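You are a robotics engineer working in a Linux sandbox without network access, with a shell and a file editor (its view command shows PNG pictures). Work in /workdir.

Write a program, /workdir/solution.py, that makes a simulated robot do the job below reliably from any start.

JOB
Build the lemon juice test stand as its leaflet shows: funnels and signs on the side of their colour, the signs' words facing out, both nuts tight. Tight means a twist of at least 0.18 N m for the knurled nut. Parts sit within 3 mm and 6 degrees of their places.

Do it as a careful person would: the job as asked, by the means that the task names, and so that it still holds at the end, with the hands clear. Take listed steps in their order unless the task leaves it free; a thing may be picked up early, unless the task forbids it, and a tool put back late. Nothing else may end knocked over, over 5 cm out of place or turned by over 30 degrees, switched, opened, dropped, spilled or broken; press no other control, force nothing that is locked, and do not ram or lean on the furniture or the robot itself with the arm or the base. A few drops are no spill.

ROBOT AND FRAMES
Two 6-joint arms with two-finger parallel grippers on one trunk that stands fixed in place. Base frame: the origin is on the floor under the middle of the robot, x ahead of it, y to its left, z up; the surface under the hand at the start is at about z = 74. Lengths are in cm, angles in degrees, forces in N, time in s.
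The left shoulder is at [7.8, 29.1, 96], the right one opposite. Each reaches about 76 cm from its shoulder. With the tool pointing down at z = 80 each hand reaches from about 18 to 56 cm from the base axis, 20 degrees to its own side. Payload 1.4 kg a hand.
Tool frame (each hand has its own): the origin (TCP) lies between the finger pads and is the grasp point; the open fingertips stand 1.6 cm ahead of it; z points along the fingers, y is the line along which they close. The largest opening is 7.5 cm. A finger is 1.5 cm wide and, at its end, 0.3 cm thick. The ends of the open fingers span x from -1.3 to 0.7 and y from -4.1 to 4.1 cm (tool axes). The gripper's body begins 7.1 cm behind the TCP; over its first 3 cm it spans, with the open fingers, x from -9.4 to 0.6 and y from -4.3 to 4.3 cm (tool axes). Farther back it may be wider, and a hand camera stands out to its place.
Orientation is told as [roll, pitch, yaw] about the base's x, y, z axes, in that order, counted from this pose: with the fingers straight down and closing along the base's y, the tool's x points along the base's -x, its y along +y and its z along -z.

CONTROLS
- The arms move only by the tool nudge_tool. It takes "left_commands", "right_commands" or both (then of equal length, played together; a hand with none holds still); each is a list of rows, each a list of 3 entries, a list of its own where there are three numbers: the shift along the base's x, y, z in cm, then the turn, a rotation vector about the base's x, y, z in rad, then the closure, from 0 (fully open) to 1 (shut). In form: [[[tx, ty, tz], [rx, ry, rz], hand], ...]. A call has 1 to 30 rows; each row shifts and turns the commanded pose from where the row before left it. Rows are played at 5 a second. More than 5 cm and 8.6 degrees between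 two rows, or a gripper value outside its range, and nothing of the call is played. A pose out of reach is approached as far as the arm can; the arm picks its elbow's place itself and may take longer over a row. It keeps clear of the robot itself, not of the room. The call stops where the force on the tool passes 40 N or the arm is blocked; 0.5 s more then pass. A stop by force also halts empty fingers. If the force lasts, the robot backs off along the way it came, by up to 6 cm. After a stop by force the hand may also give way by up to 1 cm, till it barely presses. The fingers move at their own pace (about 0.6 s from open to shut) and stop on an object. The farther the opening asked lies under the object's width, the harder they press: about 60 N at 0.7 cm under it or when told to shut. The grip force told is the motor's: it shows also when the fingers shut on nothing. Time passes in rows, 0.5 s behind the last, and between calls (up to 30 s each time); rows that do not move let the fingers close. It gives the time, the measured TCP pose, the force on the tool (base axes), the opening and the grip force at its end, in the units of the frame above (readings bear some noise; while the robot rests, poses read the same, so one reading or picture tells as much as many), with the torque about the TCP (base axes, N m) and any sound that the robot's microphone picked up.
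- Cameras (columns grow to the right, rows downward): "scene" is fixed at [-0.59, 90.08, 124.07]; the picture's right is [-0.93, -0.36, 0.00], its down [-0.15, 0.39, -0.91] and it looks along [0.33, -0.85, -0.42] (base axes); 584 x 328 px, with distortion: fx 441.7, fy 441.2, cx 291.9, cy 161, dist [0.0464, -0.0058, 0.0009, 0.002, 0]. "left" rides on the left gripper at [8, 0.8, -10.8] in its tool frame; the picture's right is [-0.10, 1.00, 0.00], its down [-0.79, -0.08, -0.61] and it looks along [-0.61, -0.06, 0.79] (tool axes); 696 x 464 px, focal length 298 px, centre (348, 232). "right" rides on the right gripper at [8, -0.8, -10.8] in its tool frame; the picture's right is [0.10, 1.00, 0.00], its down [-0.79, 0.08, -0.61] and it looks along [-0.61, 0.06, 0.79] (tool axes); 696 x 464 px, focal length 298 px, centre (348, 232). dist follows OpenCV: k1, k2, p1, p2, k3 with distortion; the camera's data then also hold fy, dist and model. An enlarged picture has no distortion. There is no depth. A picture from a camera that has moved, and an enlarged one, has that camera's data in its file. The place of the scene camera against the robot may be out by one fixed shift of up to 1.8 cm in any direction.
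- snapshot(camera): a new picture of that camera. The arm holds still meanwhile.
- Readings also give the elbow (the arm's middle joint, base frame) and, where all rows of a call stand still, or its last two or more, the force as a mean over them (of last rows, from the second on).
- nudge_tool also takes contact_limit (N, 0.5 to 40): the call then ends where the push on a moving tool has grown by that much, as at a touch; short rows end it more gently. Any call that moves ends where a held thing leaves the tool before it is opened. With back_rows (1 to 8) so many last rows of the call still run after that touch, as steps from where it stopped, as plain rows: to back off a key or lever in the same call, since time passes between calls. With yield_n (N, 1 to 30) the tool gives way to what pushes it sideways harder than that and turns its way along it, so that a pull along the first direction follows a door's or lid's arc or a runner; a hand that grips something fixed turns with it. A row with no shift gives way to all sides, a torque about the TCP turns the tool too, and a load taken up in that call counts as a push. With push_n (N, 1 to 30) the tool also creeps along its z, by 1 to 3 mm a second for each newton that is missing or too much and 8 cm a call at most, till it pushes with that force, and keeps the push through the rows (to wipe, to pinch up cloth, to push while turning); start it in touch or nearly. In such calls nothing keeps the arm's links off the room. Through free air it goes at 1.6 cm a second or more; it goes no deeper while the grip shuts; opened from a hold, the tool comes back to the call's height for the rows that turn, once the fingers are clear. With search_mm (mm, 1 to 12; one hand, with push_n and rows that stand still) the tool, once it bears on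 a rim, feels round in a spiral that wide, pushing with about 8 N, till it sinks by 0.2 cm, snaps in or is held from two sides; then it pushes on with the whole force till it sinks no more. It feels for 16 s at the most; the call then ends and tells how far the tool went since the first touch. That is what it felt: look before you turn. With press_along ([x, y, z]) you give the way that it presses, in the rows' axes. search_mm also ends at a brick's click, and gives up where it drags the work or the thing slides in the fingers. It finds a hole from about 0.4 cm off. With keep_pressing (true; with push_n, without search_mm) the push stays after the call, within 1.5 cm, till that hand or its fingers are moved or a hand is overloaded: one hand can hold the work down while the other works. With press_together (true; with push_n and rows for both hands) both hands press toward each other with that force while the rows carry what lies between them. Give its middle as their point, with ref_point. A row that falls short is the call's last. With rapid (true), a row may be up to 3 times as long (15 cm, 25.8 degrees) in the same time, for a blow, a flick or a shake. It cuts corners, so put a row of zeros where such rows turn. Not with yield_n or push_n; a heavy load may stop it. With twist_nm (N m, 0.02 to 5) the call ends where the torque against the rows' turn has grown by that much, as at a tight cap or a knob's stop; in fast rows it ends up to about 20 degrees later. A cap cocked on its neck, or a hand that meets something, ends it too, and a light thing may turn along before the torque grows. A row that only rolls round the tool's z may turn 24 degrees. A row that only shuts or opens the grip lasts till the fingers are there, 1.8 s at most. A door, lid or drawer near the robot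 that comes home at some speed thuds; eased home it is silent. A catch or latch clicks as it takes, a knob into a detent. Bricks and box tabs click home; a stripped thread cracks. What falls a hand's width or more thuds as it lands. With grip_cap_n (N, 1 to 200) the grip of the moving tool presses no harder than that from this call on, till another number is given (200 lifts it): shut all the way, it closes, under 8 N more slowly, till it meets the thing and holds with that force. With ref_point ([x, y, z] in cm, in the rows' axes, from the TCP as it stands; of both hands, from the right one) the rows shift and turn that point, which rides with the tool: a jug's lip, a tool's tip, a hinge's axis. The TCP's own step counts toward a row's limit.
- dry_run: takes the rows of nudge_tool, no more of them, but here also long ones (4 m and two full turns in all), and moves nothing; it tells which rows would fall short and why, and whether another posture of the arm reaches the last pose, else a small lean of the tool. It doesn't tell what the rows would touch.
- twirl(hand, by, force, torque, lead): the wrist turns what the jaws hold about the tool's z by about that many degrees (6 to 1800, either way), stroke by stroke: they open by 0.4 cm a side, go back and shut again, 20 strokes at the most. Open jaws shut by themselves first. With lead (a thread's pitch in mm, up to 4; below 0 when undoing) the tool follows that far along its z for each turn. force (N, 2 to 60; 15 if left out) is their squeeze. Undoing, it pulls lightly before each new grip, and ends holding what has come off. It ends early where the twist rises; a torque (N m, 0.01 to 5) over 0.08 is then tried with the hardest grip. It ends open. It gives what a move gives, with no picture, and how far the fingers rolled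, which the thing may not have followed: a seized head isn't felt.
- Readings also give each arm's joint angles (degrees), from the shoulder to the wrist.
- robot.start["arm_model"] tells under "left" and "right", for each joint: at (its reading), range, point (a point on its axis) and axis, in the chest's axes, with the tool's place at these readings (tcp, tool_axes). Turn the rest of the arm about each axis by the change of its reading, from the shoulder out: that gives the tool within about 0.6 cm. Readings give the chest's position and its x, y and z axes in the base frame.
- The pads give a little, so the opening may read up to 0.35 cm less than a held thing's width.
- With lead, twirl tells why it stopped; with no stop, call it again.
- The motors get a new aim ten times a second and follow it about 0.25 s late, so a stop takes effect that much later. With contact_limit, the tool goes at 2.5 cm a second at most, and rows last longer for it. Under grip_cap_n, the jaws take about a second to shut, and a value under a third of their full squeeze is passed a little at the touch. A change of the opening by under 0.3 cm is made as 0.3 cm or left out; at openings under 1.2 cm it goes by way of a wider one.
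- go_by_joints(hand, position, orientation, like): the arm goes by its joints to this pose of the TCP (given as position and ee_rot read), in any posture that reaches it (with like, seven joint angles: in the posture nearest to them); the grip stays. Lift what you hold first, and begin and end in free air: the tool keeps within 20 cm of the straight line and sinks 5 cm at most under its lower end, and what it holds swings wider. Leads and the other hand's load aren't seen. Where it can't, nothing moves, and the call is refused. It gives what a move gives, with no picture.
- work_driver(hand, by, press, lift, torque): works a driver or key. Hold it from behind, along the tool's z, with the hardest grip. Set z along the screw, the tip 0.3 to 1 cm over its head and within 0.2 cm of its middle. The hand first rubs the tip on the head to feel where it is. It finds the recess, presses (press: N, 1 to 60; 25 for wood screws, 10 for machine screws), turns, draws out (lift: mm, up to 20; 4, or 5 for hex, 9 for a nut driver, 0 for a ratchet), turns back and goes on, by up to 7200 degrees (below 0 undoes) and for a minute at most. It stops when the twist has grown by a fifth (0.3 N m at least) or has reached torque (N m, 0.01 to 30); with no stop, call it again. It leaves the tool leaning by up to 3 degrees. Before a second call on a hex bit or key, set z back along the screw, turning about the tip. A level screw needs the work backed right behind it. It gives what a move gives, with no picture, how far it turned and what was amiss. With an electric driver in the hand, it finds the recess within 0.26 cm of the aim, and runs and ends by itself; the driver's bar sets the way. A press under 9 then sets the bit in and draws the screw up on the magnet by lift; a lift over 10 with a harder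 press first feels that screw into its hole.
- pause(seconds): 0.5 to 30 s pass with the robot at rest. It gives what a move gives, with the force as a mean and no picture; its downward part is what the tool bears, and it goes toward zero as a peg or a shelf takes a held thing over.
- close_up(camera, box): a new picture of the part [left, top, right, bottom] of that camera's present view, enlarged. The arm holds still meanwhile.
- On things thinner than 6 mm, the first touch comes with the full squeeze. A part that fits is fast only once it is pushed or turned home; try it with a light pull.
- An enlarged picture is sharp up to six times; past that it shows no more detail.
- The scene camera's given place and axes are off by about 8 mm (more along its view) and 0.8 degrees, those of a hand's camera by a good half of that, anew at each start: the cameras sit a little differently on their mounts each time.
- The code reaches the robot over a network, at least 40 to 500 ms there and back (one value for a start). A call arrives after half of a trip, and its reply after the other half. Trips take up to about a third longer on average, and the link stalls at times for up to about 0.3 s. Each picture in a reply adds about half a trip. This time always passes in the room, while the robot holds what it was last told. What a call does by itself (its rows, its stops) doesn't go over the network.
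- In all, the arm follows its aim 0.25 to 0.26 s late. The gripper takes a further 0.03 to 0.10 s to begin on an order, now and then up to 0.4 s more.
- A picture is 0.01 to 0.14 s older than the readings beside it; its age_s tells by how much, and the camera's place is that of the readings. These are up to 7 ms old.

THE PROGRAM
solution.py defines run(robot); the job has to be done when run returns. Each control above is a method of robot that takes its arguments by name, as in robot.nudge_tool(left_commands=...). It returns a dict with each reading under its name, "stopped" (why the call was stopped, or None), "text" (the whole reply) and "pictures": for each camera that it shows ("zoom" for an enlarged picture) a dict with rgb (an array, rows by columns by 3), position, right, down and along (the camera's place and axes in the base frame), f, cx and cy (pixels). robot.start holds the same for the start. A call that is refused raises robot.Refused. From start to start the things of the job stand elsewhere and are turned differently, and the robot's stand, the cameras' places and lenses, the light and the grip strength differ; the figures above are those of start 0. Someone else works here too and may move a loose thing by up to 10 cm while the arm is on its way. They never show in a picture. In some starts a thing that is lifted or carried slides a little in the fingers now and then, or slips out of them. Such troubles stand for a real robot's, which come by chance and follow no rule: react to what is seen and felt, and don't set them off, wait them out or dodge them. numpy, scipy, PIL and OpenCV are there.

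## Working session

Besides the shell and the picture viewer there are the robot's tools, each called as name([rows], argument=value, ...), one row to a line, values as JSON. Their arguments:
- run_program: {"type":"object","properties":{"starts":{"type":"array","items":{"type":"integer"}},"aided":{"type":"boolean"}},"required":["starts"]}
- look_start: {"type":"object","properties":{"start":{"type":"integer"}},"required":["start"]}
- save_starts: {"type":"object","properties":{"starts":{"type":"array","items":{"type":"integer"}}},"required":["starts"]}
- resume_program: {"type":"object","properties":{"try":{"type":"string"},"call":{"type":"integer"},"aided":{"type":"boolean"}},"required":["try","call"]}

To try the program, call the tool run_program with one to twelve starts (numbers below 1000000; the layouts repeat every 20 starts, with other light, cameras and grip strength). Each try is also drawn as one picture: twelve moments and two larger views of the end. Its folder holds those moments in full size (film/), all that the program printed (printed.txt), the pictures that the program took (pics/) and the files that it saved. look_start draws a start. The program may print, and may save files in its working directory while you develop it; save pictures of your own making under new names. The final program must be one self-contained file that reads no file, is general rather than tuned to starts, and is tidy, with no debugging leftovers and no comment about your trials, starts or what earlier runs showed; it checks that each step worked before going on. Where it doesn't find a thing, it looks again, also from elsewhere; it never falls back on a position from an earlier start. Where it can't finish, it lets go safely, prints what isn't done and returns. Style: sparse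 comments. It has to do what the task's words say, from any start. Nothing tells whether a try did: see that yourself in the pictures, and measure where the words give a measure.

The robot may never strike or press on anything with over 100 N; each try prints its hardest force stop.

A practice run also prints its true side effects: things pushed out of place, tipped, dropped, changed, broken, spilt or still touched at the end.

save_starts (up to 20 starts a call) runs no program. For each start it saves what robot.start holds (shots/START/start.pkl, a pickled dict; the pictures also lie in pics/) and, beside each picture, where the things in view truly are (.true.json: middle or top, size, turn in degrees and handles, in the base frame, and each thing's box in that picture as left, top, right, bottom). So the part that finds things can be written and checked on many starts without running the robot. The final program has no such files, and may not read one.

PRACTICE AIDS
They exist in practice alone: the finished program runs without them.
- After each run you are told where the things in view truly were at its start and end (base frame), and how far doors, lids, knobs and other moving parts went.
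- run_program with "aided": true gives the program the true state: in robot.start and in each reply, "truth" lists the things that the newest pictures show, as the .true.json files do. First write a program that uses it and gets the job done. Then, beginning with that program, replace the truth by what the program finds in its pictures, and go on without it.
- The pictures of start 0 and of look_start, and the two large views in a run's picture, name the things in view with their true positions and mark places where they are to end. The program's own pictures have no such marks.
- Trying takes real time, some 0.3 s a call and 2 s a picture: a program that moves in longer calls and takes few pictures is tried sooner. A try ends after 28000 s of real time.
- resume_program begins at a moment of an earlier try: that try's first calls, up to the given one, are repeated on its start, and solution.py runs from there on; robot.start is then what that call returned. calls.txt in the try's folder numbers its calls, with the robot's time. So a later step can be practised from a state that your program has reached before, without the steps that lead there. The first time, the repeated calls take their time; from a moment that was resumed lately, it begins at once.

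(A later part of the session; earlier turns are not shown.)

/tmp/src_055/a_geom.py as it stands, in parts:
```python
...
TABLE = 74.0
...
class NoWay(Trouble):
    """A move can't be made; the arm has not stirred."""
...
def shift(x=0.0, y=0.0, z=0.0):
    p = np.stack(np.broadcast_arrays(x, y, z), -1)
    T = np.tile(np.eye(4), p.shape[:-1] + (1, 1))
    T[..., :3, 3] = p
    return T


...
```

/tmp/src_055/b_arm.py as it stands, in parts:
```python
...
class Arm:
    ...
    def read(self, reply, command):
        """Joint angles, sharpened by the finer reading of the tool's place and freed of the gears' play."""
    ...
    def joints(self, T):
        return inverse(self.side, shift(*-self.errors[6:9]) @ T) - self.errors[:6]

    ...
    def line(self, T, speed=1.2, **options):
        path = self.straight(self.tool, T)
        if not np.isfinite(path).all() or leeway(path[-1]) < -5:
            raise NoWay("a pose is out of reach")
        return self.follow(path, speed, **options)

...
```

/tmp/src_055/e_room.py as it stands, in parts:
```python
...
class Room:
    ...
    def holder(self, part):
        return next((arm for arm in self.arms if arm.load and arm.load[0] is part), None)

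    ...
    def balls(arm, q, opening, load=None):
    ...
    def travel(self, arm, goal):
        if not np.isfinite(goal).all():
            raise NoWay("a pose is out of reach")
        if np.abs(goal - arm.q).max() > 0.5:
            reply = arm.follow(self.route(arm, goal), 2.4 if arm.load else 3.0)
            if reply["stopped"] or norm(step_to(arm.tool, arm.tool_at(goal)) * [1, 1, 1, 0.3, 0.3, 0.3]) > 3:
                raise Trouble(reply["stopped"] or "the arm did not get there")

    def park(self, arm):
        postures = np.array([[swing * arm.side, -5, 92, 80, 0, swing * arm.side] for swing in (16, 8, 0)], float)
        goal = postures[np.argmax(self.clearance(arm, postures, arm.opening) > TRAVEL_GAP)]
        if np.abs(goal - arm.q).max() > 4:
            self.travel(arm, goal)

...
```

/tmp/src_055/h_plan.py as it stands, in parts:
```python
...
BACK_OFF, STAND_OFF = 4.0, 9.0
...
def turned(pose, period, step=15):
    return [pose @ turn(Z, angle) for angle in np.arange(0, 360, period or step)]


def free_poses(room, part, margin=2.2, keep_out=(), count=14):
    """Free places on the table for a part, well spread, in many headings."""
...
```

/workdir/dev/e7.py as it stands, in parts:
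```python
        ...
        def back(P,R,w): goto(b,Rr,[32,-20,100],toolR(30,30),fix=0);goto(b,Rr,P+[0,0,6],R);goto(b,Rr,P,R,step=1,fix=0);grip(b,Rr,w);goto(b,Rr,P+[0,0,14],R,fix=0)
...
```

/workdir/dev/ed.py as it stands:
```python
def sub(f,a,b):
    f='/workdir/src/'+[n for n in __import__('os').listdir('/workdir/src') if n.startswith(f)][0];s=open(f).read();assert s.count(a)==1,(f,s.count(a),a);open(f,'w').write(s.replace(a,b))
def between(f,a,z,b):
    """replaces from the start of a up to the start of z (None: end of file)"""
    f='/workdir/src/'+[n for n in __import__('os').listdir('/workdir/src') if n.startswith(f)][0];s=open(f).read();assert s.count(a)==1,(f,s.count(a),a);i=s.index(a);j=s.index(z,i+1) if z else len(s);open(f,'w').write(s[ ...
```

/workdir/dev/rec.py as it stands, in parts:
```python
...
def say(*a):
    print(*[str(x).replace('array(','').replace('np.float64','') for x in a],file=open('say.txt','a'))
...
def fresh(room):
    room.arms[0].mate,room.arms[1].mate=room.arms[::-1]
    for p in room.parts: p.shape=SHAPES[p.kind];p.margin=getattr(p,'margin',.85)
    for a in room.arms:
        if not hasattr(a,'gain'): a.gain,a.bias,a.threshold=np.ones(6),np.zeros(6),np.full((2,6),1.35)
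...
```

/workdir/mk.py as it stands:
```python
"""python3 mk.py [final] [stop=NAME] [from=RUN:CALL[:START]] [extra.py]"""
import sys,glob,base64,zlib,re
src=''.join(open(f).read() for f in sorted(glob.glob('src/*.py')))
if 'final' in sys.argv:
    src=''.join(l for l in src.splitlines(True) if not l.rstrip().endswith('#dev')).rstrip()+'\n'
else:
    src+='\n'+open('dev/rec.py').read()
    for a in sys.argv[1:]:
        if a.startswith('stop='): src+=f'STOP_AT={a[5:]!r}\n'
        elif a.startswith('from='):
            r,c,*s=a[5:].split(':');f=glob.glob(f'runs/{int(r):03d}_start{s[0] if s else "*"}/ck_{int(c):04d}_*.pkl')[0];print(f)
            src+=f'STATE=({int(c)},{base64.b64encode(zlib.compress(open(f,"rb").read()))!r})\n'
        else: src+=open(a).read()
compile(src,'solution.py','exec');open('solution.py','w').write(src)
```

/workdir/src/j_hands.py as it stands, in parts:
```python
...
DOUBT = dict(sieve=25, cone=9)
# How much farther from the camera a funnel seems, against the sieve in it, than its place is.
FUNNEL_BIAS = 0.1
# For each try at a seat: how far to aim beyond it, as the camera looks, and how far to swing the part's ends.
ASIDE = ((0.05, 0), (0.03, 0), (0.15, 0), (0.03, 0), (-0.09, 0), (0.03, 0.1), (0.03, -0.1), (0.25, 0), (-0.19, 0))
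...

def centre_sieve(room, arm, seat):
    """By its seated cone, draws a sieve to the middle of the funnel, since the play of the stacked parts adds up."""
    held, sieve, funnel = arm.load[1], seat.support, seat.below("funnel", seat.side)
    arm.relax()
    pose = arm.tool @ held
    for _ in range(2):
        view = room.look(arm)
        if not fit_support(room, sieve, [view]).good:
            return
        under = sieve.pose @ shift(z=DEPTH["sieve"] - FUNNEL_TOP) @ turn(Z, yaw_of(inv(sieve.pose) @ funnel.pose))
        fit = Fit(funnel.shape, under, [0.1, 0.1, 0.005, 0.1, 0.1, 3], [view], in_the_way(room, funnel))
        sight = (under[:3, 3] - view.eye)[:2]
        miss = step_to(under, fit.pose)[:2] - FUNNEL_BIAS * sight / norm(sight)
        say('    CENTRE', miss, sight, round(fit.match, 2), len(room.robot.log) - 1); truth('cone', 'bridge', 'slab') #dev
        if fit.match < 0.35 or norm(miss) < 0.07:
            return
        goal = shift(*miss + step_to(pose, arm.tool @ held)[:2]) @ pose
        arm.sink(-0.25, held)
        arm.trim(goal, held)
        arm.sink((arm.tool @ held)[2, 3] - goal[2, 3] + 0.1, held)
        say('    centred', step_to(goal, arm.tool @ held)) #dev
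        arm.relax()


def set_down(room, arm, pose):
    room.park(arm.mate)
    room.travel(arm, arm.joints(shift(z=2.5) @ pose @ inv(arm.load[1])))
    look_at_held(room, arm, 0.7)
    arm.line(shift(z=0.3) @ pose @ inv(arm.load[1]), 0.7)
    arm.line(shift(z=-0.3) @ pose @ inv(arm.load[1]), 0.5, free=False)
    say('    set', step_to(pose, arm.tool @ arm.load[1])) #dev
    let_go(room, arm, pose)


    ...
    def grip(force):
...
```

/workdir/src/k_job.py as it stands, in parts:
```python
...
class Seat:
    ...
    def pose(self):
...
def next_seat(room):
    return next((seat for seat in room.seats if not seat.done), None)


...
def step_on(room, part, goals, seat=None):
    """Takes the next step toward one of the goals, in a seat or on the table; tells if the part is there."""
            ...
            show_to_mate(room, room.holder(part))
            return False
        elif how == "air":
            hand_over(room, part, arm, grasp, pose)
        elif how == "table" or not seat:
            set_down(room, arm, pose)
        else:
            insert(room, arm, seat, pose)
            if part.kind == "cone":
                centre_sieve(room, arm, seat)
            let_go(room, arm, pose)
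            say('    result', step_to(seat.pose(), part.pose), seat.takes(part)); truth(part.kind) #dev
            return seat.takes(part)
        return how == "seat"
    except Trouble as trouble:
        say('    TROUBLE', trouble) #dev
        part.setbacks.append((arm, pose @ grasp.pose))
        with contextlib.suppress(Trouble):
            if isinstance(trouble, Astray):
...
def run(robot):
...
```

```bash
cd /workdir && python3 - <<'E'
exec(open('/workdir/dev/ed.py').read())
between('j_','def centre_sieve','def set_down','')
sub('j_','''# How much farther from the camera a funnel seems, against the sieve in it, than its place is.
FUNNEL_BIAS = 0.1
''','')
sub('k_','''            if part.kind == "cone":
                centre_sieve(room, arm, seat)
''','')
E
diff -r /tmp/src_055 src; cat src/a_geom.py | sed -n 1,40p; cat src/g_find.py
```

```text
diff -r /tmp/src_055/j_hands.py src/j_hands.py
275a276
>     clear = 0.3 if part.kind == "bridge" else 0.1
285a287,295
>     def line_up(target, *limits):
>         """Trims the wrist, after lifting the part if it would brush its seat on the way."""
>         step = arm.steps_to(target, arm.load[1], 0.07, radius) * [0, 0, 0, 1, 1, 1]
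>         above = min(height(), (arm.tool_at(arm.q + step) @ arm.load[1])[2, 3] - goal[2, 3]) - depth
>         if above < clear:
>             arm.sink(above - clear - 0.15, arm.load[1])
>             say('    lifted', round(above, 2), round(height() - depth, 2)) #dev
>         arm.trim(target, arm.load[1], *limits, radius=radius)
> 
299c309
<         arm.line(tool_for(depth + 0.35), 0.8, free=not attempt)
---
>         arm.line(tool_for(depth + clear + 0.3), 0.8, free=not attempt)
301c311
<         arm.trim(shift(z=depth) @ goal, arm.load[1], 0.07, 3, radius)
---
>         line_up(shift(z=depth) @ goal, 0.07, 3)
306,309c316,319
<         arm.trim(target, arm.load[1], radius=radius)
<         if height() > depth + 0.6:
<             arm.sink(height() - depth - 0.25, arm.load[1])
<             arm.trim(target, arm.load[1], tries=4, radius=radius)
---
>         line_up(target)
>         if height() > depth + clear + 0.5:
>             arm.sink(height() - depth - clear - 0.2, arm.load[1])
>             line_up(target, 0.035, 4)
"""Builds the lemon juice test stand with two soft arms and their hand cameras.

Lengths are in cm and angles in degrees; poses are 4x4 matrices in the base frame.
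"""
import collections
import contextlib
import copy
import itertools

import cv2
import numpy as np
from scipy import ndimage
from scipy.linalg import eigh
from scipy.optimize import least_squares
from scipy.sparse.csgraph import dijkstra
from scipy.spatial import ConvexHull
from scipy.spatial.transform import Rotation

TABLE = 74.0
X, Y, Z = 0, 1, 2


class Trouble(Exception):
    """A step did not work out."""


class NoWay(Trouble):
    """A move can't be made; the arm has not stirred."""


class Astray(Trouble):
    """A part has left the fingers, or is not where it was thought to be."""


class Amiss(Trouble):
    """What a part is to go into does not show where it should, or does not take it."""


class Lost(Exception):
    """A part is nowhere to be found."""
# ---------------------------------------------------------------- finding things by colour

ANY = 9.0
# Ranges of log red/green, log blue/green and log green, each less that of the table's wood.
COLOURS = dict(
    table=((-0.05, 0.07), (-0.12, 0.07), (-ANY, ANY)),
    red=((0.35, ANY), (-0.15, ANY), (-ANY, ANY)),
    blue=((-ANY, -0.3), (0.45, ANY), (-ANY, ANY)),
    cone=((-ANY, -0.03), (-ANY, -0.4), (-ANY, ANY)),
    nut=((-0.12, 0.45), (-ANY, -0.14), (-ANY, ANY)),
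    bridge=((0.03, 0.26), (0.02, 0.28), (-1.3, -0.15)),
    post=((0.08, 0.32), (-0.12, 0.24), (-ANY, -0.22)),
    sieve=((-0.27, -0.1), (0.2, 0.45), (-0.9, ANY)),
    slab=((-0.27, -0.1), (0.2, 0.45), (-0.9, ANY)),
    glass=((-0.24, -0.025), (0.05, 0.4), (-0.8, ANY)))
COLOURS["rack"] = COLOURS["table"]
RACK_SIGNS, RACK_POSTS = (4.4, -3.15, 1.4), (3.6, 2.65, 0.4)
DICE = np.random.default_rng(0)


def likeness(tint, colour):
    low, high = np.array(COLOURS[colour], np.float32).T
    return np.clip(0.5 + (np.minimum(tint - low, high - tint) / np.float32([0.03, 0.04, 0.2])).min(-1), 0, 1)


def wood_of(views):
    points = grid(np.arange(36, 62, 1.5), np.arange(-42, 52, 1.5), [TABLE])
    tints = []
    for view in views:
        uv = view.project(points)
        tints.append(chroma(sample(view.rgb, uv[view.inside(uv) & view.sees(points, view.hands, 0.5)])))
    return np.median(np.vstack(tints), 0)


def uncovered(view, solids, area=None):
    """1 where the picture shows none of the solids, none of the hands and nothing beyond the area."""
    mask = np.ones(view.rgb.shape[:2], np.uint8)
    if area:
        v, u = np.indices(mask.shape)
        rays = np.dstack([u - view.centre[0], v - view.centre[1], np.full(u.shape, view.f)]) @ view.pose[:3, :3].T
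        x, y, _ = (view.eye + rays * (TABLE - view.eye[2]) / np.minimum(rays[..., 2:], -1)).transpose(2, 0, 1)
        mask[(x < area[0]) | (x > area[1]) | (y < area[2]) | (y > area[3])] = 0
    for solid, T in view.hands + solids:
        corners = apply(T, solid.corners)
        if apply(view.inverse, corners)[:, 2].max() > 1:
            cv2.fillConvexPoly(mask, cv2.convexHull(view.project(corners).round().astype(np.int32)), 0)
    mask[[0, -1]] = mask[:, [0, -1]] = 0
    return cv2.erode(mask, np.ones((5, 5))).astype(np.float32)


class Poll:
    """Asks the views that have a point in sight whether they see a colour there."""

    def __init__(self, views, colour, solids, area=None):
        self.views, self.maps = views, []
        for view in views:
            mask = uncovered(view, solids, area)
            self.maps.append(np.dstack([likeness(chroma(view.smooth()) - view.arm.wood, colour) * mask, mask]))

    def __call__(self, points):
        """The share of the views that do, and the number of views."""
        both = sum(sample(m, np.clip(v.project(points), -9, 999)) for v, m in zip(self.views, self.maps))
        return both[..., 0] / (both[..., 1] + 0.05), both[..., 1]

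    def share(self, points):
        share, seen = self(points)
        return (share * seen).sum() / seen.sum() if seen.sum() >= 3 else np.nan


def peaks(poll, spots, area, solids, count, apart):
    """The likeliest places (score, x, y) in an area for a thing with these spots of colour."""
    xs, ys = np.arange(area[0], area[1], 0.5), np.arange(area[2], area[3], 0.5)
    cells = grid(xs, ys, [TABLE])
    likely = poll(cells[:, None] + spots[::len(spots) // 3 + 1])[0].mean(1) > 0.15
    score = np.zeros(len(cells))
    if likely.any():
        share, seen = poll(cells[likely, None] + spots)
        score[likely] = (share.mean(1) - 0.5 * share.std(1)) * (seen.mean(1) > 0.7)
    for solid, T in solids:
        score[solid.distance(apply(inv(T), cells + [0, 0, 1])) < 0.6] = 0
    score = ndimage.gaussian_filter(score.reshape(len(xs), len(ys)), 1).ravel()
    found = []
    for _ in range(count):
        near = norm(cells - cells[score.argmax()]) < apart
        top = np.maximum(score - 0.85 * score.max(), 0) * near + 1e-12
        found.append((score.max(), *(top @ cells[:, :2] / top.sum())))
        score[near] = 0
    return found


def share_seen(view, shape, pose, solids):
    points = apply(pose, shape.outline(apply(inv(pose), view.eye))[::3, :3])
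    return (view.inside(view.project(points)) & view.sees(points, view.hands + solids)).mean()


def best_views(views, shape, pose, solids, count):
    return sorted(views, key=lambda view: -share_seen(view, shape, pose, solids) ** 3 * view.scale(pose[:3, 3]))[:count]


def tab_yaw(poll, pose):
    yaws = np.arange(0, 360, 3.0)
    tab = grid((-0.4, 0.4), (-5.0, -5.8), [4.9])
    share, body = (poll(apply(standing(*pose[:3, 3], yaws), tab * [wide, 1, 1]))[0] for wide in (1, 4))
    return yaws[ndimage.gaussian_filter1d(share.mean(1) - 0.4 * body.mean(1), 1.5, mode="wrap").argmax()]


def find_bridge(views, area, solids):
    xs, ys = np.arange(area[0], area[1], 0.4), np.arange(area[2], area[3], 0.4)
    cells = grid(xs, ys, [TABLE + BRIDGE_TOP])
    share, _ = Poll(views, "bridge", solids)(cells)
    labels, count = ndimage.label(ndimage.binary_opening(share.reshape(len(xs), len(ys)) > 0.5, iterations=2))
    labels, _ = ndimage.label(ndimage.binary_dilation(labels, iterations=5))
    inside = labels.ravel() * (share > 0.5)
    if not count or np.bincount(inside)[1:].max() < 300:
        return None
    points = cells[inside == np.bincount(inside)[1:].argmax() + 1, :2]
    middle, size, angle = cv2.minAreaRect(points.astype(np.float32))
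    guess = standing(*middle, TABLE, angle + 90 * (size[1] > size[0]))
    fit = Fit(SHAPES["bridge"], guess, [0.5, 0.5, 0.05, 0, 0, 2], best_views(views, SHAPES["bridge"], guess, solids, 3), solids)
    return fit.pose if fit.match > 0.25 else None


def find_rack(views, area, solids):
    spots = grid([0], (-1.5, 0, 1.5), (3.0, 5.6))
    found = [peaks(Poll(views, colour, solids), spots, area, solids, 3, 5) for colour in ("red", "blue")]
    best = None
    for red, blue in itertools.product(*found):
        between = np.subtract(blue[1:], red[1:])
        if min(red[0], blue[0]) > 0.15 and abs(norm(between) - 2 * RACK_SIGNS[0]) < 2.5:
            guess = standing(*np.add(red[1:], blue[1:]) / 2, TABLE, np.degrees(np.arctan2(*between[::-1])))
            guess = guess @ shift(y=-RACK_SIGNS[1])
            shape = joined(("rack", np.zeros(3)), *((kind, T[:3, 3]) for kind, _, T in rack_seats()))
            fit = Fit(shape, guess, [0.6, 0.8, 0.05, 0, 0, 5], best_views(views, shape, guess, solids, 4), solids)
            if fit.match > (best.match if best else 0.2):
                best = fit
    return best and best.pose


def rack_seats():
    return [(kind, colour, shift(s * x, y, z))
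            for kind, colours, (x, y, z) in (("sign", ("red", "blue"), RACK_SIGNS), ("post", (None, None), RACK_POSTS))
            for s, colour in zip((-1, 1), colours)]


def find_table(views):
    """The table's bounds: front, back, right and left."""
    xs, ys = np.arange(10, 115, 0.5), np.arange(-80, 85, 0.5)
    share, _ = Poll(views, "table", [])(grid(xs, ys, [TABLE]))
    wood = ndimage.binary_opening(share.reshape(len(xs), len(ys)) > 0.45, iterations=2)
    rows, columns = xs[wood.sum(1) > 50], ys[wood.sum(0) > 30]
    return rows.min(), rows.max(), columns.min(), columns.max()


def find_leaflet(views, slab):
    """The leaflet's stand, found by its white lower edge on the wood."""
    solids = Part("slab", slab).solids()
    paper, wood = Poll(views, "slab", solids), Poll(views, "table", solids)
    rim = [(y, 0.6) for y in range(-20, 21, 4)] + [(y, up) for y in (-20.3, 20.3) for up in (3, 6)]
    beside = [(y, -0.7) for y in range(-20, 21, 4)] + [(y, up) for y in (-22, 22) for up in (0.5, 2, 4)]
    rim, beside = (np.array([on_leaflet(*place) for place in places]) for places in (rim, beside))
    best = grid(slab[0, 3] + np.arange(6, 32), slab[1, 3] + np.arange(-24, 25, 2), np.arange(-24, 25, 4))
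    for _ in range(2):
        poses = standing(best[:, 0], best[:, 1], TABLE, best[:, 2])
        score = paper(apply(poses, rim))[0].mean(1) + wood(apply(poses, beside))[0].mean(1)
        best = best[score.argmax()] + grid(np.arange(-1, 1.1, 0.25), np.arange(-3, 3.1, 0.5), np.arange(-4, 5))
    guess, shape = poses[score.argmax()], SHAPES["leaflet"]
    say('leaflet', score.max()) #dev
    return Fit(shape, guess, [0.4, 0.7, 0.1, 0, 0.7, 1], best_views(views, shape, guess, solids, 4), solids).pose


def find_loose(views, part, area, table, solids, count=1):
    """Poses at which upright parts like this one stand on the table."""
    shape, poses = part.shape, []
    poll = Poll(views, part.colour, solids, table if part.kind == "glass" else None)
    for score, x, y in peaks(poll, shape.spots, area, solids, count + 2, 1.6 * shape.radius):
        guess = standing(x, y)
        if part.kind == "funnel":
            guess = standing(x, y, TABLE, tab_yaw(poll, guess))
        spread = [0.35, 0.35, 0.03, 0, 0, dict(funnel=4, cone=10).get(part.kind, 0)]
        fit = Fit(shape, guess, spread, best_views(views, shape, guess, solids, 3), solids)
        say('      cand', part.name, round(score, 2), round(fit.match, 2), round(fit.weakest, 2), fit.count, fit.pose[:2, 3]) #dev
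        if score > 0.35 and fit.match > 0.27 and score + fit.match > 0.85:
            poses.append((score + fit.match, fit.pose))
    return [pose for _, pose in sorted(poses, key=lambda found: -found[0])[:count]]



def look_alike(colour, other):
    a, b = np.array(COLOURS[colour]), np.array(COLOURS[other])
    return (np.maximum(a[:, 0], b[:, 0]) < np.minimum(a[:, 1], b[:, 1])).all() and other != "rack"


def colour_votes(room, part, views):
    """A score for points: 1 where all views show the part's colour, below 0 where they show bare table."""
    twins = [p for p in room.parts if not look_alike(part.colour, p.colour)] + [part]
    area = np.add(room.table, (1, -1, 1, -1)).tolist() if look_alike(part.colour, "slab") else None
    maps = []
    for view in views:
        like = likeness(chroma(view.smooth()) - view.arm.wood, part.colour)
        if part.kind == "funnel":
            like = np.maximum(like, ndimage.binary_fill_holes(like > 0.5))
        maps.append(like * uncovered(view, room.solids(twins) + room.fixtures, area)
                    - 0.5 * (1 - like) * uncovered(view, room.solids([part])))
    return lambda points: sum(sample(m, np.clip(v.project(points), -9, 999)) for v, m in zip(views, maps)) / len(views)


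def any_attitudes(count):
    poses = np.tile(np.eye(4), (count, 1, 1))
    poses[:, :3, :3] = Rotation.from_quat(DICE.normal(size=(count, 4))).as_matrix()
    return poses


def tumbled(votes, shape, table, count, rests=None):
    """Unlike poses, in any attitude or resting on the table in one of the given ways, at which a shape gathers the most votes."""
    tries = 1500
    if rests is None:
        poses, free, heights = any_attitudes(tries), np.ones(6), TABLE + np.arange(0.4, 21, 1.0)
    else:
        poses, free = turn(Z, DICE.uniform(0, 360, tries)) @ DICE.choice(rests, tries) @ shape.middle, np.array([1, 1, 0, 0, 0, 1])
        heights = [poses[:, 2, 3].mean()]
    cells = grid(np.arange(table[0] - 2, table[1], 0.8), np.arange(table[2], table[3], 0.8), heights)
    weights = np.maximum(votes(cells) - 0.25, 0).astype(float) ** 3
    if not weights.any():
        return []
    poses[:, :3, 3] = np.where(free[:3], DICE.choice(cells, tries, p=weights / weights.sum()), poses[:, :3, 3])
    body, scores = apply(inv(shape.middle), shape.body), np.full(tries, -np.inf)
    for size in np.geomspace(1, 0.1, 60):
        steps = DICE.normal(size=(tries, 6)) * size * DICE.random((tries, 1)) * free
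        tried = shift(*(poses[:, :3, 3] + 0.3 * norm(body).max() * steps[:, :3]).T)
        tried[:, :3, :3] = Rotation.from_rotvec(0.5 * steps[:, 3:]).as_matrix() @ poses[:, :3, :3]
        height = apply(tried, body)[..., 2].min(1) - TABLE - 0.1
        tried[:, 2, 3] -= np.minimum(height, 0)
        score = votes(apply(tried, body)).mean(1) - 0.01 * np.clip(height, 0, 2)
        poses[score > scores], scores = tried[score > scores], np.maximum(score, scores)
    found = []
    while len(found) < count and scores.max() > 0.15:
        best = poses[scores.argmax()]
        found.append(best @ inv(shape.middle))
        along = (poses[:, :3, :3] * best[:3, :3]).sum(1) > 0.9
        scores[(norm(poses[:, :3, 3] - best[:3, 3]) < 2) & along[:, Z] & (along[:, X] | (shape.period < 180))] = 0
    return found


def overturned(shape, pose):
    return pose @ shape.middle @ turn(X, 180) @ inv(shape.middle)


def spun(votes, shape, pose):
    """The turn about a shape's own axis at which it gathers the most votes."""
    poses = pose @ turn(Z, np.arange(-180, 180, 4.0))
    return poses[ndimage.gaussian_filter1d(votes(apply(poses, shape.skin)).mean(1), 1.5, mode="wrap").argmax()]


def laid_down(shape, pose):
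    """The nearest pose at which a shape lies firmly on the table."""
    hull = Solid(apply(inv(shape.middle), shape.corners))
    firm = hull.distance(-hull.planes[:, :3] * hull.planes[:, 3:]) < 0.05
    normals = hull.planes[firm, :3] @ pose[:3, :3].T
    side = normals[normals[:, 2].argmin()]
    axis = np.cross(side, [0, 0, -1])
    tip = axis / max(norm(axis), 1e-9) * np.degrees(np.arccos(min(-side[2], 1)))
    pose = moved(pose @ shape.middle, np.r_[0, 0, 0, tip]) @ inv(shape.middle)
    return shift(z=TABLE - apply(pose, shape.corners)[:, 2].min()) @ pose


LEGIBLE = 0.07
SIGN_TURNS = SHAPES["sign"].middle @ turn(Y, [0, 0, 180, 180]) @ turn(Z, [0, 180, 0, 180]) @ inv(SHAPES["sign"].middle)


def read_sign(room, view, pose):
    """Of a sign's four like poses the one that agrees with the face in view, and whether that face has the words."""
    image, eye = view.smooth().min(-1), apply(inv(pose), view.eye)

    def line(T, low, high):
        return apply(T, grid(np.arange(-2.0, 2.01, 0.05), [-0.2], np.linspace(low, high, 6)))

    def strokes(points):
        rows = sample(image, view.project(points)).reshape(-1, 6)
        return np.median(np.abs(rows - ndimage.gaussian_filter1d(rows, 6, axis=0))) / (rows.mean() + 25)

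    opaque, words = room.solids([p for p in room.parts if p.kind in ("sign", "glass")]) + view.hands, line(pose, 3.1, 3.8)
    if abs(eye[Y]) < 0.3 * norm(eye) or (view.inside(view.project(words)) & view.sees(words, opaque)).mean() < 0.7:
        return pose, False
    scores = [strokes(line(T, 3.1, 3.8)) - strokes(line(T, 0.8, 1.5)) if apply(inv(T), view.eye)[Y] < 0 else LEGIBLE
              for T in pose @ SIGN_TURNS]
    say('    words', np.array(scores).round(3).tolist()) #dev
    return pose @ SIGN_TURNS[np.argmax(scores)], max(scores) > LEGIBLE
```

```bash
cd /workdir && python3 - <<'E'
exec(open('/workdir/dev/ed.py').read())
sub('g_','''[:count]]



def look_alike''','''[:count]]


def look_alike''')
E
sed -n 60,122p src/e_room.py; cat src/h_plan.py | sed -n 95,314p
```

```text
    @staticmethod
    def waypoints(arm, ends):
        """Postures to go by: above the ends, drawn back as far as reach demands; high over the table; round the ends."""
        above, rng = [], np.random.default_rng(1)
        for q, height in itertools.product(ends, (3, 6, 10, 15, 21)):
            ways = arm.joints(standing(0, 0, height, q[0]) @ shift(-np.arange(0, 20, 2)) @ turn(Z, -q[0]) @ arm.tool_at(q))
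            above += list(ways[leeway(ways) > 1][:1])
        places = shift(*rng.uniform([24, -10, 94], [46, 42, 112], (200, 3)).T * [[1], [arm.side], [1]])
        high = arm.joints(places @ pointing(rng.uniform(-60, 60, 200), rng.uniform(0, 45, 200)))
        steps = rng.normal(size=(80, 6)) * [4, 4, 4, 8, 8, 12] + [0, 0, 5, 0, 0, 0]
        round_ends = [np.vstack([moved(T, steps), T @ shift(z=-np.arange(2, 14, 3))]) for T in arm.tool_at(ends)]
        return np.reshape(above, (-1, 6)), high, arm.joints(np.vstack(round_ends))

    def route(self, arm, goal):
        """The shortest chain of joint moves that keeps clear; near its ends it may be as close to things as they are."""
        ends = np.array([arm.q, goal])
        close = self.gaps(arm, ends, arm.opening, arm.load, partner=True)
        close = np.minimum(close, np.maximum(close.min(1, keepdims=True), 0.8))

        def free(q):
            away = norm(arm.tool_at(q)[:, None, :3, 3] - arm.tool_at(ends)[:, :3, 3])
            need = np.minimum((close + widening * away[..., None]).min(1), TRAVEL_GAP) - 0.3
            return (self.gaps(arm, q, arm.opening, arm.load, partner=True) > need).all(1)

        def blocked(a, b):
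            q = np.linspace(nodes[a], nodes[b], int(np.abs(nodes[b] - nodes[a]).max() / 2) + 2)
            return not (free(q[::4]).all() and free(q).all())

        groups = self.waypoints(arm, ends)
        for count, widening in ((1, 0.2), (1, 0.08), (3, 0.08)):
            nodes = np.vstack(groups[:count])
            nodes = nodes[leeway(nodes) > 1]
            nodes = np.vstack([ends, nodes[free(nodes)] if len(nodes) else nodes])
            lengths, passed = np.abs(nodes[:, None] - nodes).max(-1) + 3, set()
            for _ in range(1500):
                following, path = dijkstra(lengths, indices=1, return_predecessors=True)[1], [0]
                while following[path[-1]] >= 0:
                    path.append(following[path[-1]])
                if len(path) < 2:
                    break
                for a, b in set(zip(path, path[1:])) - passed:
                    if blocked(a, b):
                        lengths[a, b] = lengths[b, a] = np.inf
                        break
                    passed.add((a, b))
                else:
                    return nodes[path[1:]]
        raise NoWay("no free way for the arm")

    def travel(self, arm, goal):
        if not np.isfinite(goal).all():
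            raise NoWay("a pose is out of reach")
        if np.abs(goal - arm.q).max() > 0.5:
            reply = arm.follow(self.route(arm, goal), 2.4 if arm.load else 3.0)
            if reply["stopped"] or norm(step_to(arm.tool, arm.tool_at(goal)) * [1, 1, 1, 0.3, 0.3, 0.3]) > 3:
                raise Trouble(reply["stopped"] or "the arm did not get there")

    def park(self, arm):
        postures = np.array([[swing * arm.side, -5, 92, 80, 0, swing * arm.side] for swing in (16, 8, 0)], float)
        goal = postures[np.argmax(self.clearance(arm, postures, arm.opening) > TRAVEL_GAP)]
        if np.abs(goal - arm.q).max() > 4:
            self.travel(arm, goal)

            pose = inv(part.pose) @ T @ pinch(0, 0, -reach, 2 * reach, 0, tilt)
            gaps = [solid.distance(apply(pose, balls[:, :3])) - balls[:, 3] for solid in part.shape.solids]
            if np.min(gaps) > 0.1:
                found.append(Grasp(pose, min(width + 2, FULL_OPENING), width, 1 + 4 * abs(closing[2])))
    return found


def effort(arm, tools, moves, easy_tilt=50):
    """How awkward these tool poses are, with the moves (lift, back) that go with them; inf where out of reach."""
    q = arm.joints(tools)
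    room = leeway(q)
    able = room > 1
    for lift, back in moves:
        room[able] = np.minimum(room[able], leeway(arm.joints(shift(z=lift) @ tools[able] @ shift(z=-back))))
    tilt = 180 - lean_of(tools)
    cost = 4 / np.maximum(room, 1) + (tilt / easy_tilt) ** 2 + (q[..., 4] / 60) ** 2 + (q[..., 5] / 150) ** 2 + (q[..., 0] / 90) ** 4
    cost += (np.maximum(56 - q[..., 2], 0) / 12) ** 2
    return np.where(room > 1.5, cost, np.inf)


def alike(tools, tool):
    return (norm(tools[..., :3, 3] - tool[:3, 3]) < 3) & ((tools[..., :3, :3] * tool[:3, :3]).sum((-1, -2)) > 2.95)


def passing_costs(givers, takers):
    """For each pair of grasps the cost of handing over from one to the other; inf where the hands would touch."""
    def gaps(holding, coming):
        balls = np.array([np.vstack([hand_balls(0, g.opening) - [0, 0, back, 0, 0] for back in (0, 1.5, 4, STAND_OFF)]
                                    + [hand_balls(0, g.width)]) for g in coming])
        points = apply(np.array([g.pose for g in coming]), balls[..., :3])
        sizes = balls[..., 3] + 1.0 * (1 - balls[..., 4])
        return np.array([np.min([solid.distance(apply(inv(T), points)) - sizes
                                 for solid, T in hand_solids(g.pose, g.width) + [(CAMERA, g.pose)]], (0, 2)) for g in holding])

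    gap = np.minimum(gaps(givers, takers), gaps(takers, givers).T)
    facing = np.array([g.pose[:3, 2] for g in givers]) @ np.array([g.pose[:3, 2] for g in takers]).T
    return np.where(gap > 0.45, 5 + facing + 0.7 / np.maximum(gap, 0.1), np.inf)


def meeting(room, part, arm, grasp, offers):
    """A pose in the air at which one arm holds the part and the other has one of the offered poses at it."""
    poses, moves = AIR @ shift(z=-part.shape.height / 2), [(0, STAND_OFF)]
    cost = effort(arm, poses @ grasp.pose, moves, 120)
    poses, cost = poses[np.isfinite(cost)], cost[np.isfinite(cost)]
    cost = cost[:, None] + effort(arm.mate, poses[:, None] @ np.array([g.pose for g in offers]), moves, 120)
    for hand, tool in part.setbacks:
        tools = poses[:, None] @ (grasp.pose if hand is arm else np.array([g.pose for g in offers]))
        cost += 3 * alike(tools, tool)
    for n, k in zip(*np.unravel_index(np.argsort(cost, axis=None)[:min(40, np.isfinite(cost).sum())], cost.shape)):
        gap, balls = 4, []
        for hand, g in ((arm, grasp), (arm.mate, offers[k])):
            q = hand.joints(poses[n] @ g.pose @ shift(z=[0, -STAND_OFF]))
            gap = min(gap, room.clearance(hand, q, g.opening, without=[part]).min())
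            balls.append(room.balls(hand, q[:1], g.opening))
        (a, size_a), (b, size_b) = balls
        apart, links = norm(a[0, :, None] - b[0]) - size_a[:, None] - size_b, len(LINK_SIZES)
        if gap > TRAVEL_GAP and min(apart[:links].min(), apart[:, :links].min()) > 3:
            return poses[n], offers[k]
    return None


class Planner:
    """Seeks the easiest way to take a part to one of the goals, by way of the table or the other hand if need be.

    A hold is an arm with a grasp; cost rates each hold at each pose: the part's own, the goals and the stops."""

    def __init__(self, room, part, goals, anyhow=False):
        self.room, self.part, self.holder = room, part, room.holder(part)
        self.grasps = list(GRASPS[part.kind])
        if self.holder:
            self.grasps.append(Grasp(inv(self.holder.load[1]), self.holder.grasp.opening, self.holder.grasp.width))
        elif lean_of(part.pose) > 6 or anyhow:
            self.grasps += rescue_grasps(part)
        self.held, self.own = np.array([g.pose for g in self.grasps]), np.array([g.cost for g in self.grasps])
        self.moves, self.checked, self.meetings = [(lift_for(part), 0), (0, BACK_OFF)], set(), {}
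        self.poses, self.first_stop = np.array([part.pose, *goals]), 1 + len(goals)
        self.poses[0, 2, 3] += max(TABLE - corners_of(part)[:, 2].min(), 0)
        self.cost = self.rate(self.poses)
        self.passing = np.full((2, len(self.grasps), len(self.grasps)), np.inf)

    def rate(self, poses):
        tools = poses[:, None] @ self.held
        cost = np.stack([effort(arm, tools, self.moves) + self.own / 2 for arm in self.room.arms], 1)
        for arm, tool in self.part.setbacks:
            cost[:, self.room.arms.index(arm)] += 3 * alike(tools, tool)
        return cost

    def cheapest(self, changes):
        """The best series of steps (how, pose's index, arm, grasp), each but the last leading to a new hold."""
        cost, count = self.cost, len(self.grasps)
        have = cost[0].copy()
        if self.holder:
            have[:] = np.inf
            have[self.room.arms.index(self.holder), -1] = 0
        trails = {hold: [] if self.holder else [("pick", 0, *hold)] for hold in np.ndindex(have.shape)}
        best = np.inf, []
        for left in range(changes, -1, -1):
            total = have + cost[1:self.first_stop]
            n, a, g = np.unravel_index(total.argmin(), total.shape)
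            if total[n, a, g] < best[0]:
                best = total[n, a, g], trails[a, g] + [("seat", n + 1, a, g)]
            if not left:
                return best
            put = (have + cost).reshape(len(cost), -1)
            put[:self.first_stop] = np.inf
            by_table, by_air = put.min(1)[:, None, None] + cost + 3, (have[:, :, None] + self.passing)[::-1]
            further = {}
            for a, g in trails:
                n, giver = by_table[:, a, g].argmin(), by_air[a, :, g].argmin()
                if by_table[n, a, g] < by_air[a, giver, g]:
                    before = divmod(put[n].argmin(), count)
                    further[a, g] = trails[before] + [("table", n, *before), ("pick", n, a, g)]
                else:
                    further[a, g] = trails[1 - a, giver] + [("air", giver, a, g)]
            have, trails = np.minimum(by_table.min(0), by_air.min(1)), further
            have[:, len(GRASPS[self.part.kind]):] = np.inf

    def holds_up(self, how, n, a, g):
        """Strikes what would touch something in this step; tells if there was nothing new to check."""
        arm = self.room.arms[a]
        if how == "air":
            if (n, a, g) not in self.meetings:
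                self.meetings[n, a, g] = meeting(self.room, self.part, arm.mate, self.grasps[n], [self.grasps[g]])
            if self.meetings[n, a, g] is None:
                self.passing[1 - a, n, g] = np.inf
            return self.meetings[n, a, g] is not None
        if (n, a) in self.checked:
            return True
        self.checked.add((n, a))
        height = DEPTH[self.part.kind] + 0.3 if 0 < n < self.first_stop else self.part.shape.height / 2
        cameras, others = (self.poses[n] @ self.held @ arm.mount)[:, :3, 3], self.room.solids([self.part])
        for spot in apply(self.poses[n], ring(1.5, height, 4)):
            self.cost[n, a] += ~Eye(shift(*spot)).sees(cameras, others)
        least = self.part.margin * np.where(np.arange(len(self.grasps)) < len(GRASPS[self.part.kind]), 1, 0.6)
        for opening in {grasp.opening for grasp in self.grasps}:
            for lift, back in [(0, 0)] + self.moves:
                which = np.flatnonzero(np.isfinite(self.cost[n, a]) & [grasp.opening == opening for grasp in self.grasps])
                if len(which):
                    q = arm.joints(shift(z=lift) @ self.poses[n] @ self.held[which] @ shift(z=-back))
                    self.cost[n, a, which[self.room.clearance(arm, q, opening, without=[self.part]) < least[which]]] = np.inf
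        return False

    def search(self, changes):
        while True:
            total, steps = self.cheapest(changes)
            if all([self.holds_up(*step) for step in steps]):
                return total, steps

    def steps(self):
        """A list of (how, arm, grasp, the part's pose)."""
        if self.part.kind == "nut":
            self.cost[1:] += (180 - lean_of(self.poses[1:, None] @ self.held))[:, None] / 4
        if self.part.kind == "bridge":
            # Held from its end, the bridge would hide a stud.
            self.cost[1:] += np.where((self.poses[1:, 2, 3:] > TABLE + 1) & (np.abs(self.held[:, X, Y]) < 0.9), np.inf, 0)[:, None]
        total, steps = self.search(0)
        stops = free_poses(self.room, self.part) if total > 5 and self.part.kind != "sign" else []
        if stops:
            self.poses, self.cost = np.vstack([self.poses, stops]), np.vstack([self.cost, self.rate(np.array(stops))])
            total, steps = self.search(2)
        standard = len(GRASPS[self.part.kind])
        usable = [standard] if self.holder else np.flatnonzero(np.isfinite(self.cost[0]).any(0))
        for givers in (usable, np.arange(standard)):
            if total > (8 if self.part.kind == "sign" or givers is usable else 100) and len(givers):
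                self.passing[:, givers, :standard] = passing_costs([self.grasps[g] for g in givers], self.grasps[:standard])
                total, steps = self.search(4)
        if not steps and len(self.grasps) == standard and rescue_grasps(self.part):
            return Planner(self.room, self.part, self.poses[1:self.first_stop], anyhow=True).steps()
        if not steps:
            raise NoWay(f"no grasp gets the {self.part.name} to its place")
        self.total = total #dev
        return [(how, self.room.arms[a], self.grasps[g], self.meetings[n, a, g][0] if how == "air" else self.poses[n])
                for how, n, a, g in steps]


def within_grasp(room, part, poses):
    """Those of the poses from which a hand could take the part."""
    found = []
    for pose in poses:
        planner = Planner(room, Part(part.kind, pose), [])
        planner.part.margin = 1.0
        for a in range(2):
            planner.holds_up("pick", 0, a, 0)
        if np.isfinite(planner.cost).any():
            found.append(pose)
    return found


def lift_for(part):
    return dict(sign=3.0, post=3.6).get(part.kind, max(2.5, DEPTH[part.kind] + 1.4))


def turned(pose, period, step=15):
    return [pose @ turn(Z, angle) for angle in np.arange(0, 360, period or step)]


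def free_poses(room, part, margin=2.2, keep_out=(), count=14):
    """Free places on the table for a part, well spread, in many headings."""
    front, _, right, left = room.table
    places = grid(np.arange(max(front, 22), 60, 1.5), np.arange(right, left, 1.5), [TABLE])
    yaws = np.arange(0, 360, 15) + yaw_of(part.pose)
    long = part.kind == "bridge"
    outline = grid(np.arange(-14, 15, 2), (-2.8, 0, 2.8), [0]) if long else ring(part.shape.radius, 0, 12)
    outline = np.vstack([outline, np.zeros(3)])
    poses = standing(*places.T[:, :, None], yaws[:12] if long else yaws[:1]).reshape(-1, 4, 4)
    points = apply(poses, outline)
    gap = np.minimum(points[..., 0] - front + 1.0, np.minimum(points[..., 1] - right, left - points[..., 1]) - 3).min(1)
    for solid, T in room.solids([part]) + room.fixtures + list(keep_out):
        points[..., 2] = np.clip(apply(T, solid.corners)[:, 2].mean(), TABLE, TABLE + 5)
        gap = np.minimum(gap, solid.gap(T, points, 5).min(1))
        poses, points, gap = poses[gap > margin], points[gap > margin], gap[gap > margin]
    worth = gap - 0.15 * np.abs(poses[:, 0, 3] - 35) - 0.06 * np.abs(poses[:, 1, 3])
    found = []
    while len(found) < count * (4 if long else 1) and np.isfinite(worth).any():
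        found.append(poses[worth.argmax()])
        d = step_to(found[-1], poses)
        worth[(norm(d[:, :2]) < 6) & (np.abs(d[:, 5]) < 20)] = -np.inf
    return [T for pose in found for T in turned(pose, 180 * long)]
```

```bash
cd /workdir && python3 - <<'E'
exec(open('/workdir/dev/ed.py').read())
between('k_','def withdraw','def run(','''def lay_down(room, arm):
    """Lowers a part that can't be set down squarely onto a free place, just as it hangs, and lets go."""
    (part, held), start = arm.load, arm.tool
    centres, radii = room.balls(arm, arm.q[None], arm.grasp.opening, arm.load)
    for place in free_poses(room, part)[::12]:
        tool = shift(*(place - start @ held)[:2, 3], TABLE - (centres[0, :, 2] - radii).min()) @ start
        with contextlib.suppress(NoWay):
            room.travel(arm, arm.joints(shift(z=3) @ tool))
            arm.line(tool, 0.5, free=False)
            part.pose, arm.load = arm.tool @ held, None
            arm.grip(arm.grasp.opening)
            arm.line(arm.tool @ shift(z=-BACK_OFF))
        if not arm.load:
            return


def withdraw(room):
    """Sets down whatever is still held and draws both hands back."""
    with contextlib.suppress(Exception):
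        empty_hands(room)
    for arm in room.arms + room.arms[:1]:
        with contextlib.suppress(Exception):
            if arm.load:
                lay_down(room, arm)
            room.park(arm)


''')
E
cat > dev/x_lay.py <<'E'

def resumed(room):
    fresh(room)
    global empty_hands
    seat=next_seat(room);part=next(p for p in room.parts if p.kind==seat.kind)
    while not room.holder(part): step_on(room,part,turned(seat.pose(),part.shape.period),seat)
    def empty_hands(*a): raise NoWay('injected')
    withdraw(room);say('LOADS',[a.load for a in room.arms],part.pose[:3,3])
E
ls runs/057_start184/ck* | head -3; python3 mk.py from=57:$(ls runs/057_start184/ck*sign-1* | sed 's/.*ck_0*//;s/_.*//'):184 dev/x_lay.py
```

```text
runs/057_start184/ck_0046_survey.pkl
runs/057_start184/ck_0114_sign1.pkl
runs/057_start184/ck_0144_sign-1.pkl
runs/057_start184/ck_0144_sign-1.pkl
```

```bash
cd /workdir && cat dev/x_lay.py && ls runs | tail -5 && ls runs/057_start184 | head -50
```

```text
def resumed(room):
    fresh(room)
    global empty_hands
    seat=next_seat(room);part=next(p for p in room.parts if p.kind==seat.kind)
    while not room.holder(part): step_on(room,part,turned(seat.pose(),part.shape.period),seat)
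    def empty_hands(*a): raise NoWay('injected')
    withdraw(room);say('LOADS',[a.load for a in room.arms],part.pose[:3,3])
057_start189
057_start190
057_start191
057_start197
057_start203
calls.txt
ck_0046_survey.pkl
ck_0114_sign1.pkl
ck_0144_sign-1.pkl
ck_0182_glass1.pkl
ck_0214_glass-1.pkl
ck_0264_post1.pkl
ck_0298_post-1.pkl
ck_0358_bridge0.pkl
ck_0575_nut1.pkl
ck_0713_nut-1.pkl
ck_0744_funnel1.pkl
ck_0779_funnel-1.pkl
ck_0814_sieve1.pkl
ck_0865_sieve-1.pkl
ck_0922_cone1.pkl
ck_0967_cone-1.pkl
film
film.png
fits.pkl
log.pkl
p109.png
p11.png
p110.png
p114.png
p116.png
p121.png
p123.png
p126.png
p127.png
p13.png
p131.png
p132.png
p139.png
p140.png
p144.png
p146.png
p15.png
p151.png
p153.png
p156.png
p157.png
p164.png
p165.png
p17.png
p177.png
p178.png
p182.png
p184.png
p189.png
```

resume_program(try="057_start184", call=144)

```text
start 184: the program ran to its end; ended at 294 s after 16 calls; force stops 0; side effects: none; picture: runs/058_start184/film.png
truly, at the start (base frame, cm): marble slab middle [50.4, 0.3, 75.1], turned -88.0 degrees; funnel bridge middle [34.8, 7.8, 74.6], turned -79.0 degrees; square post middle [56.1, 37.6, 81.4], turned -88.0 degrees; test glass middle [40.4, 38.7, 77.8], turned 7.0 degrees; blue sign middle [50.6, 29.3, 77.7], turned -88.0 degrees; blue funnel middle [60.9, -40.3, 76.7], turned 150.0 degrees; pip sieve middle [36.3, -16.1, 75.6], turned -70.0 degrees; reamer cone middle [25.4, -11.9, 76.7], turned -121.0 degrees; square post middle [56.4, 30.4, 81.4], turned -88.0 degrees; test glass middle [28.2, 39.3, 77.8], turned 68.0 degrees; red sign middle [50.2, 38.1, 77.7], turned -88.0 degrees; red funnel middle [49.3, -21.5, 76.7], turned -84.0 degrees; pip sieve middle [41.3, -35.0, 75.6], turned 161.0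 degrees; reamer cone middle [25.7, -29.8, 76.7], turned -123.0 degrees; knurled nut middle [39.2, 31.6, 74.8], turned 21.0 degrees; knurled nut middle [23.2, -1.8, 74.8], turned -147.0 degrees
truly, at the end (base frame, cm): marble slab middle [50.4, 0.3, 75.1], turned -88.0 degrees; funnel bridge middle [34.8, 7.8, 74.6], turned -79.0 degrees; square post middle [56.1, 37.6, 81.4], turned -88.0 degrees; test glass middle [40.4, 38.7, 77.8], turned 7.0 degrees; blue sign middle [45.9, 10.8, 77.5], turned -88.0 degrees; blue funnel middle [60.9, -40.3, 76.7], turned 150.0 degrees; pip sieve middle [36.3, -16.1, 75.6], turned -70.0 degrees; reamer cone middle [25.4, -11.9, 76.7], turned -121.0 degrees; square post middle [56.4, 30.4, 81.4], turned -88.0 degrees; test glass middle [30.3, 28.7, 77.8], turned 68.0 degrees; red sign middle [46.6, -10.7, 77.5], turned -88.0 degrees; red funnel middle [49.3, -21.5, 76.7], turned -84.0 degrees; pip sieve middle [41.3, -35.0, 75.6], turned 161.0 degrees; reamer cone middle [25.7, -29.8, 76.7], turned -123.0 degrees; knurled nut middle [39.2, 31.6, 74.8], turned 21.0 degrees; knurled nut middle [23.2, -1.8, 74.8], turned -147.0 degrees
```

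```bash
cd /workdir && cat runs/058_start184/say.txt; cat runs/058_start184/printed.txt; cut -c1-200 runs/058_start184/calls.txt | tail -20
```

```text
0 145 glass [('pick', 'left', 28, [26.81, 39.41])), ('seat', 'left', 28, [50.94, -4.65]))]
    see glass 0.73 0.59 153 [ 0.05  0.17 -0.09  0.42  0.16  0.  ]
    came [ 0.16  0.2   0.07  0.24  0.01 -0.09]
     trim 3 [ 0.05  0.03  0.01 -0.56  0.14  0.01]
    width 4.25
    held glass 0.68 0.53 129 [-0.06 -0.13 -0.01  0.89 -1.14 -0.42] 
    held glass 0.73 0.58 130 [ 0.07 -0.03 -0.07  0.21  0.25 -0.09] 
LOADS [None, None] [29.21 28.93 73.92]
141 253.2 s nudge_tool
142 254.3 s nudge_tool
143 256.8 s nudge_tool
144 257.0 s close_up
145 262.6 s nudge_tool
146 262.8 s close_up
147 266.3 s nudge_tool
148 267.2 s nudge_tool
149 268.5 s nudge_tool
150 269.9 s nudge_tool
151 271.2 s nudge_tool
152 273.7 s nudge_tool
153 273.9 s close_up
154 276.8 s nudge_tool
155 277.0 s close_up
156 280.4 s nudge_tool
157 283.9 s nudge_tool
158 285.9 s nudge_tool
159 288.8 s nudge_tool
160 294.3 s nudge_tool
```

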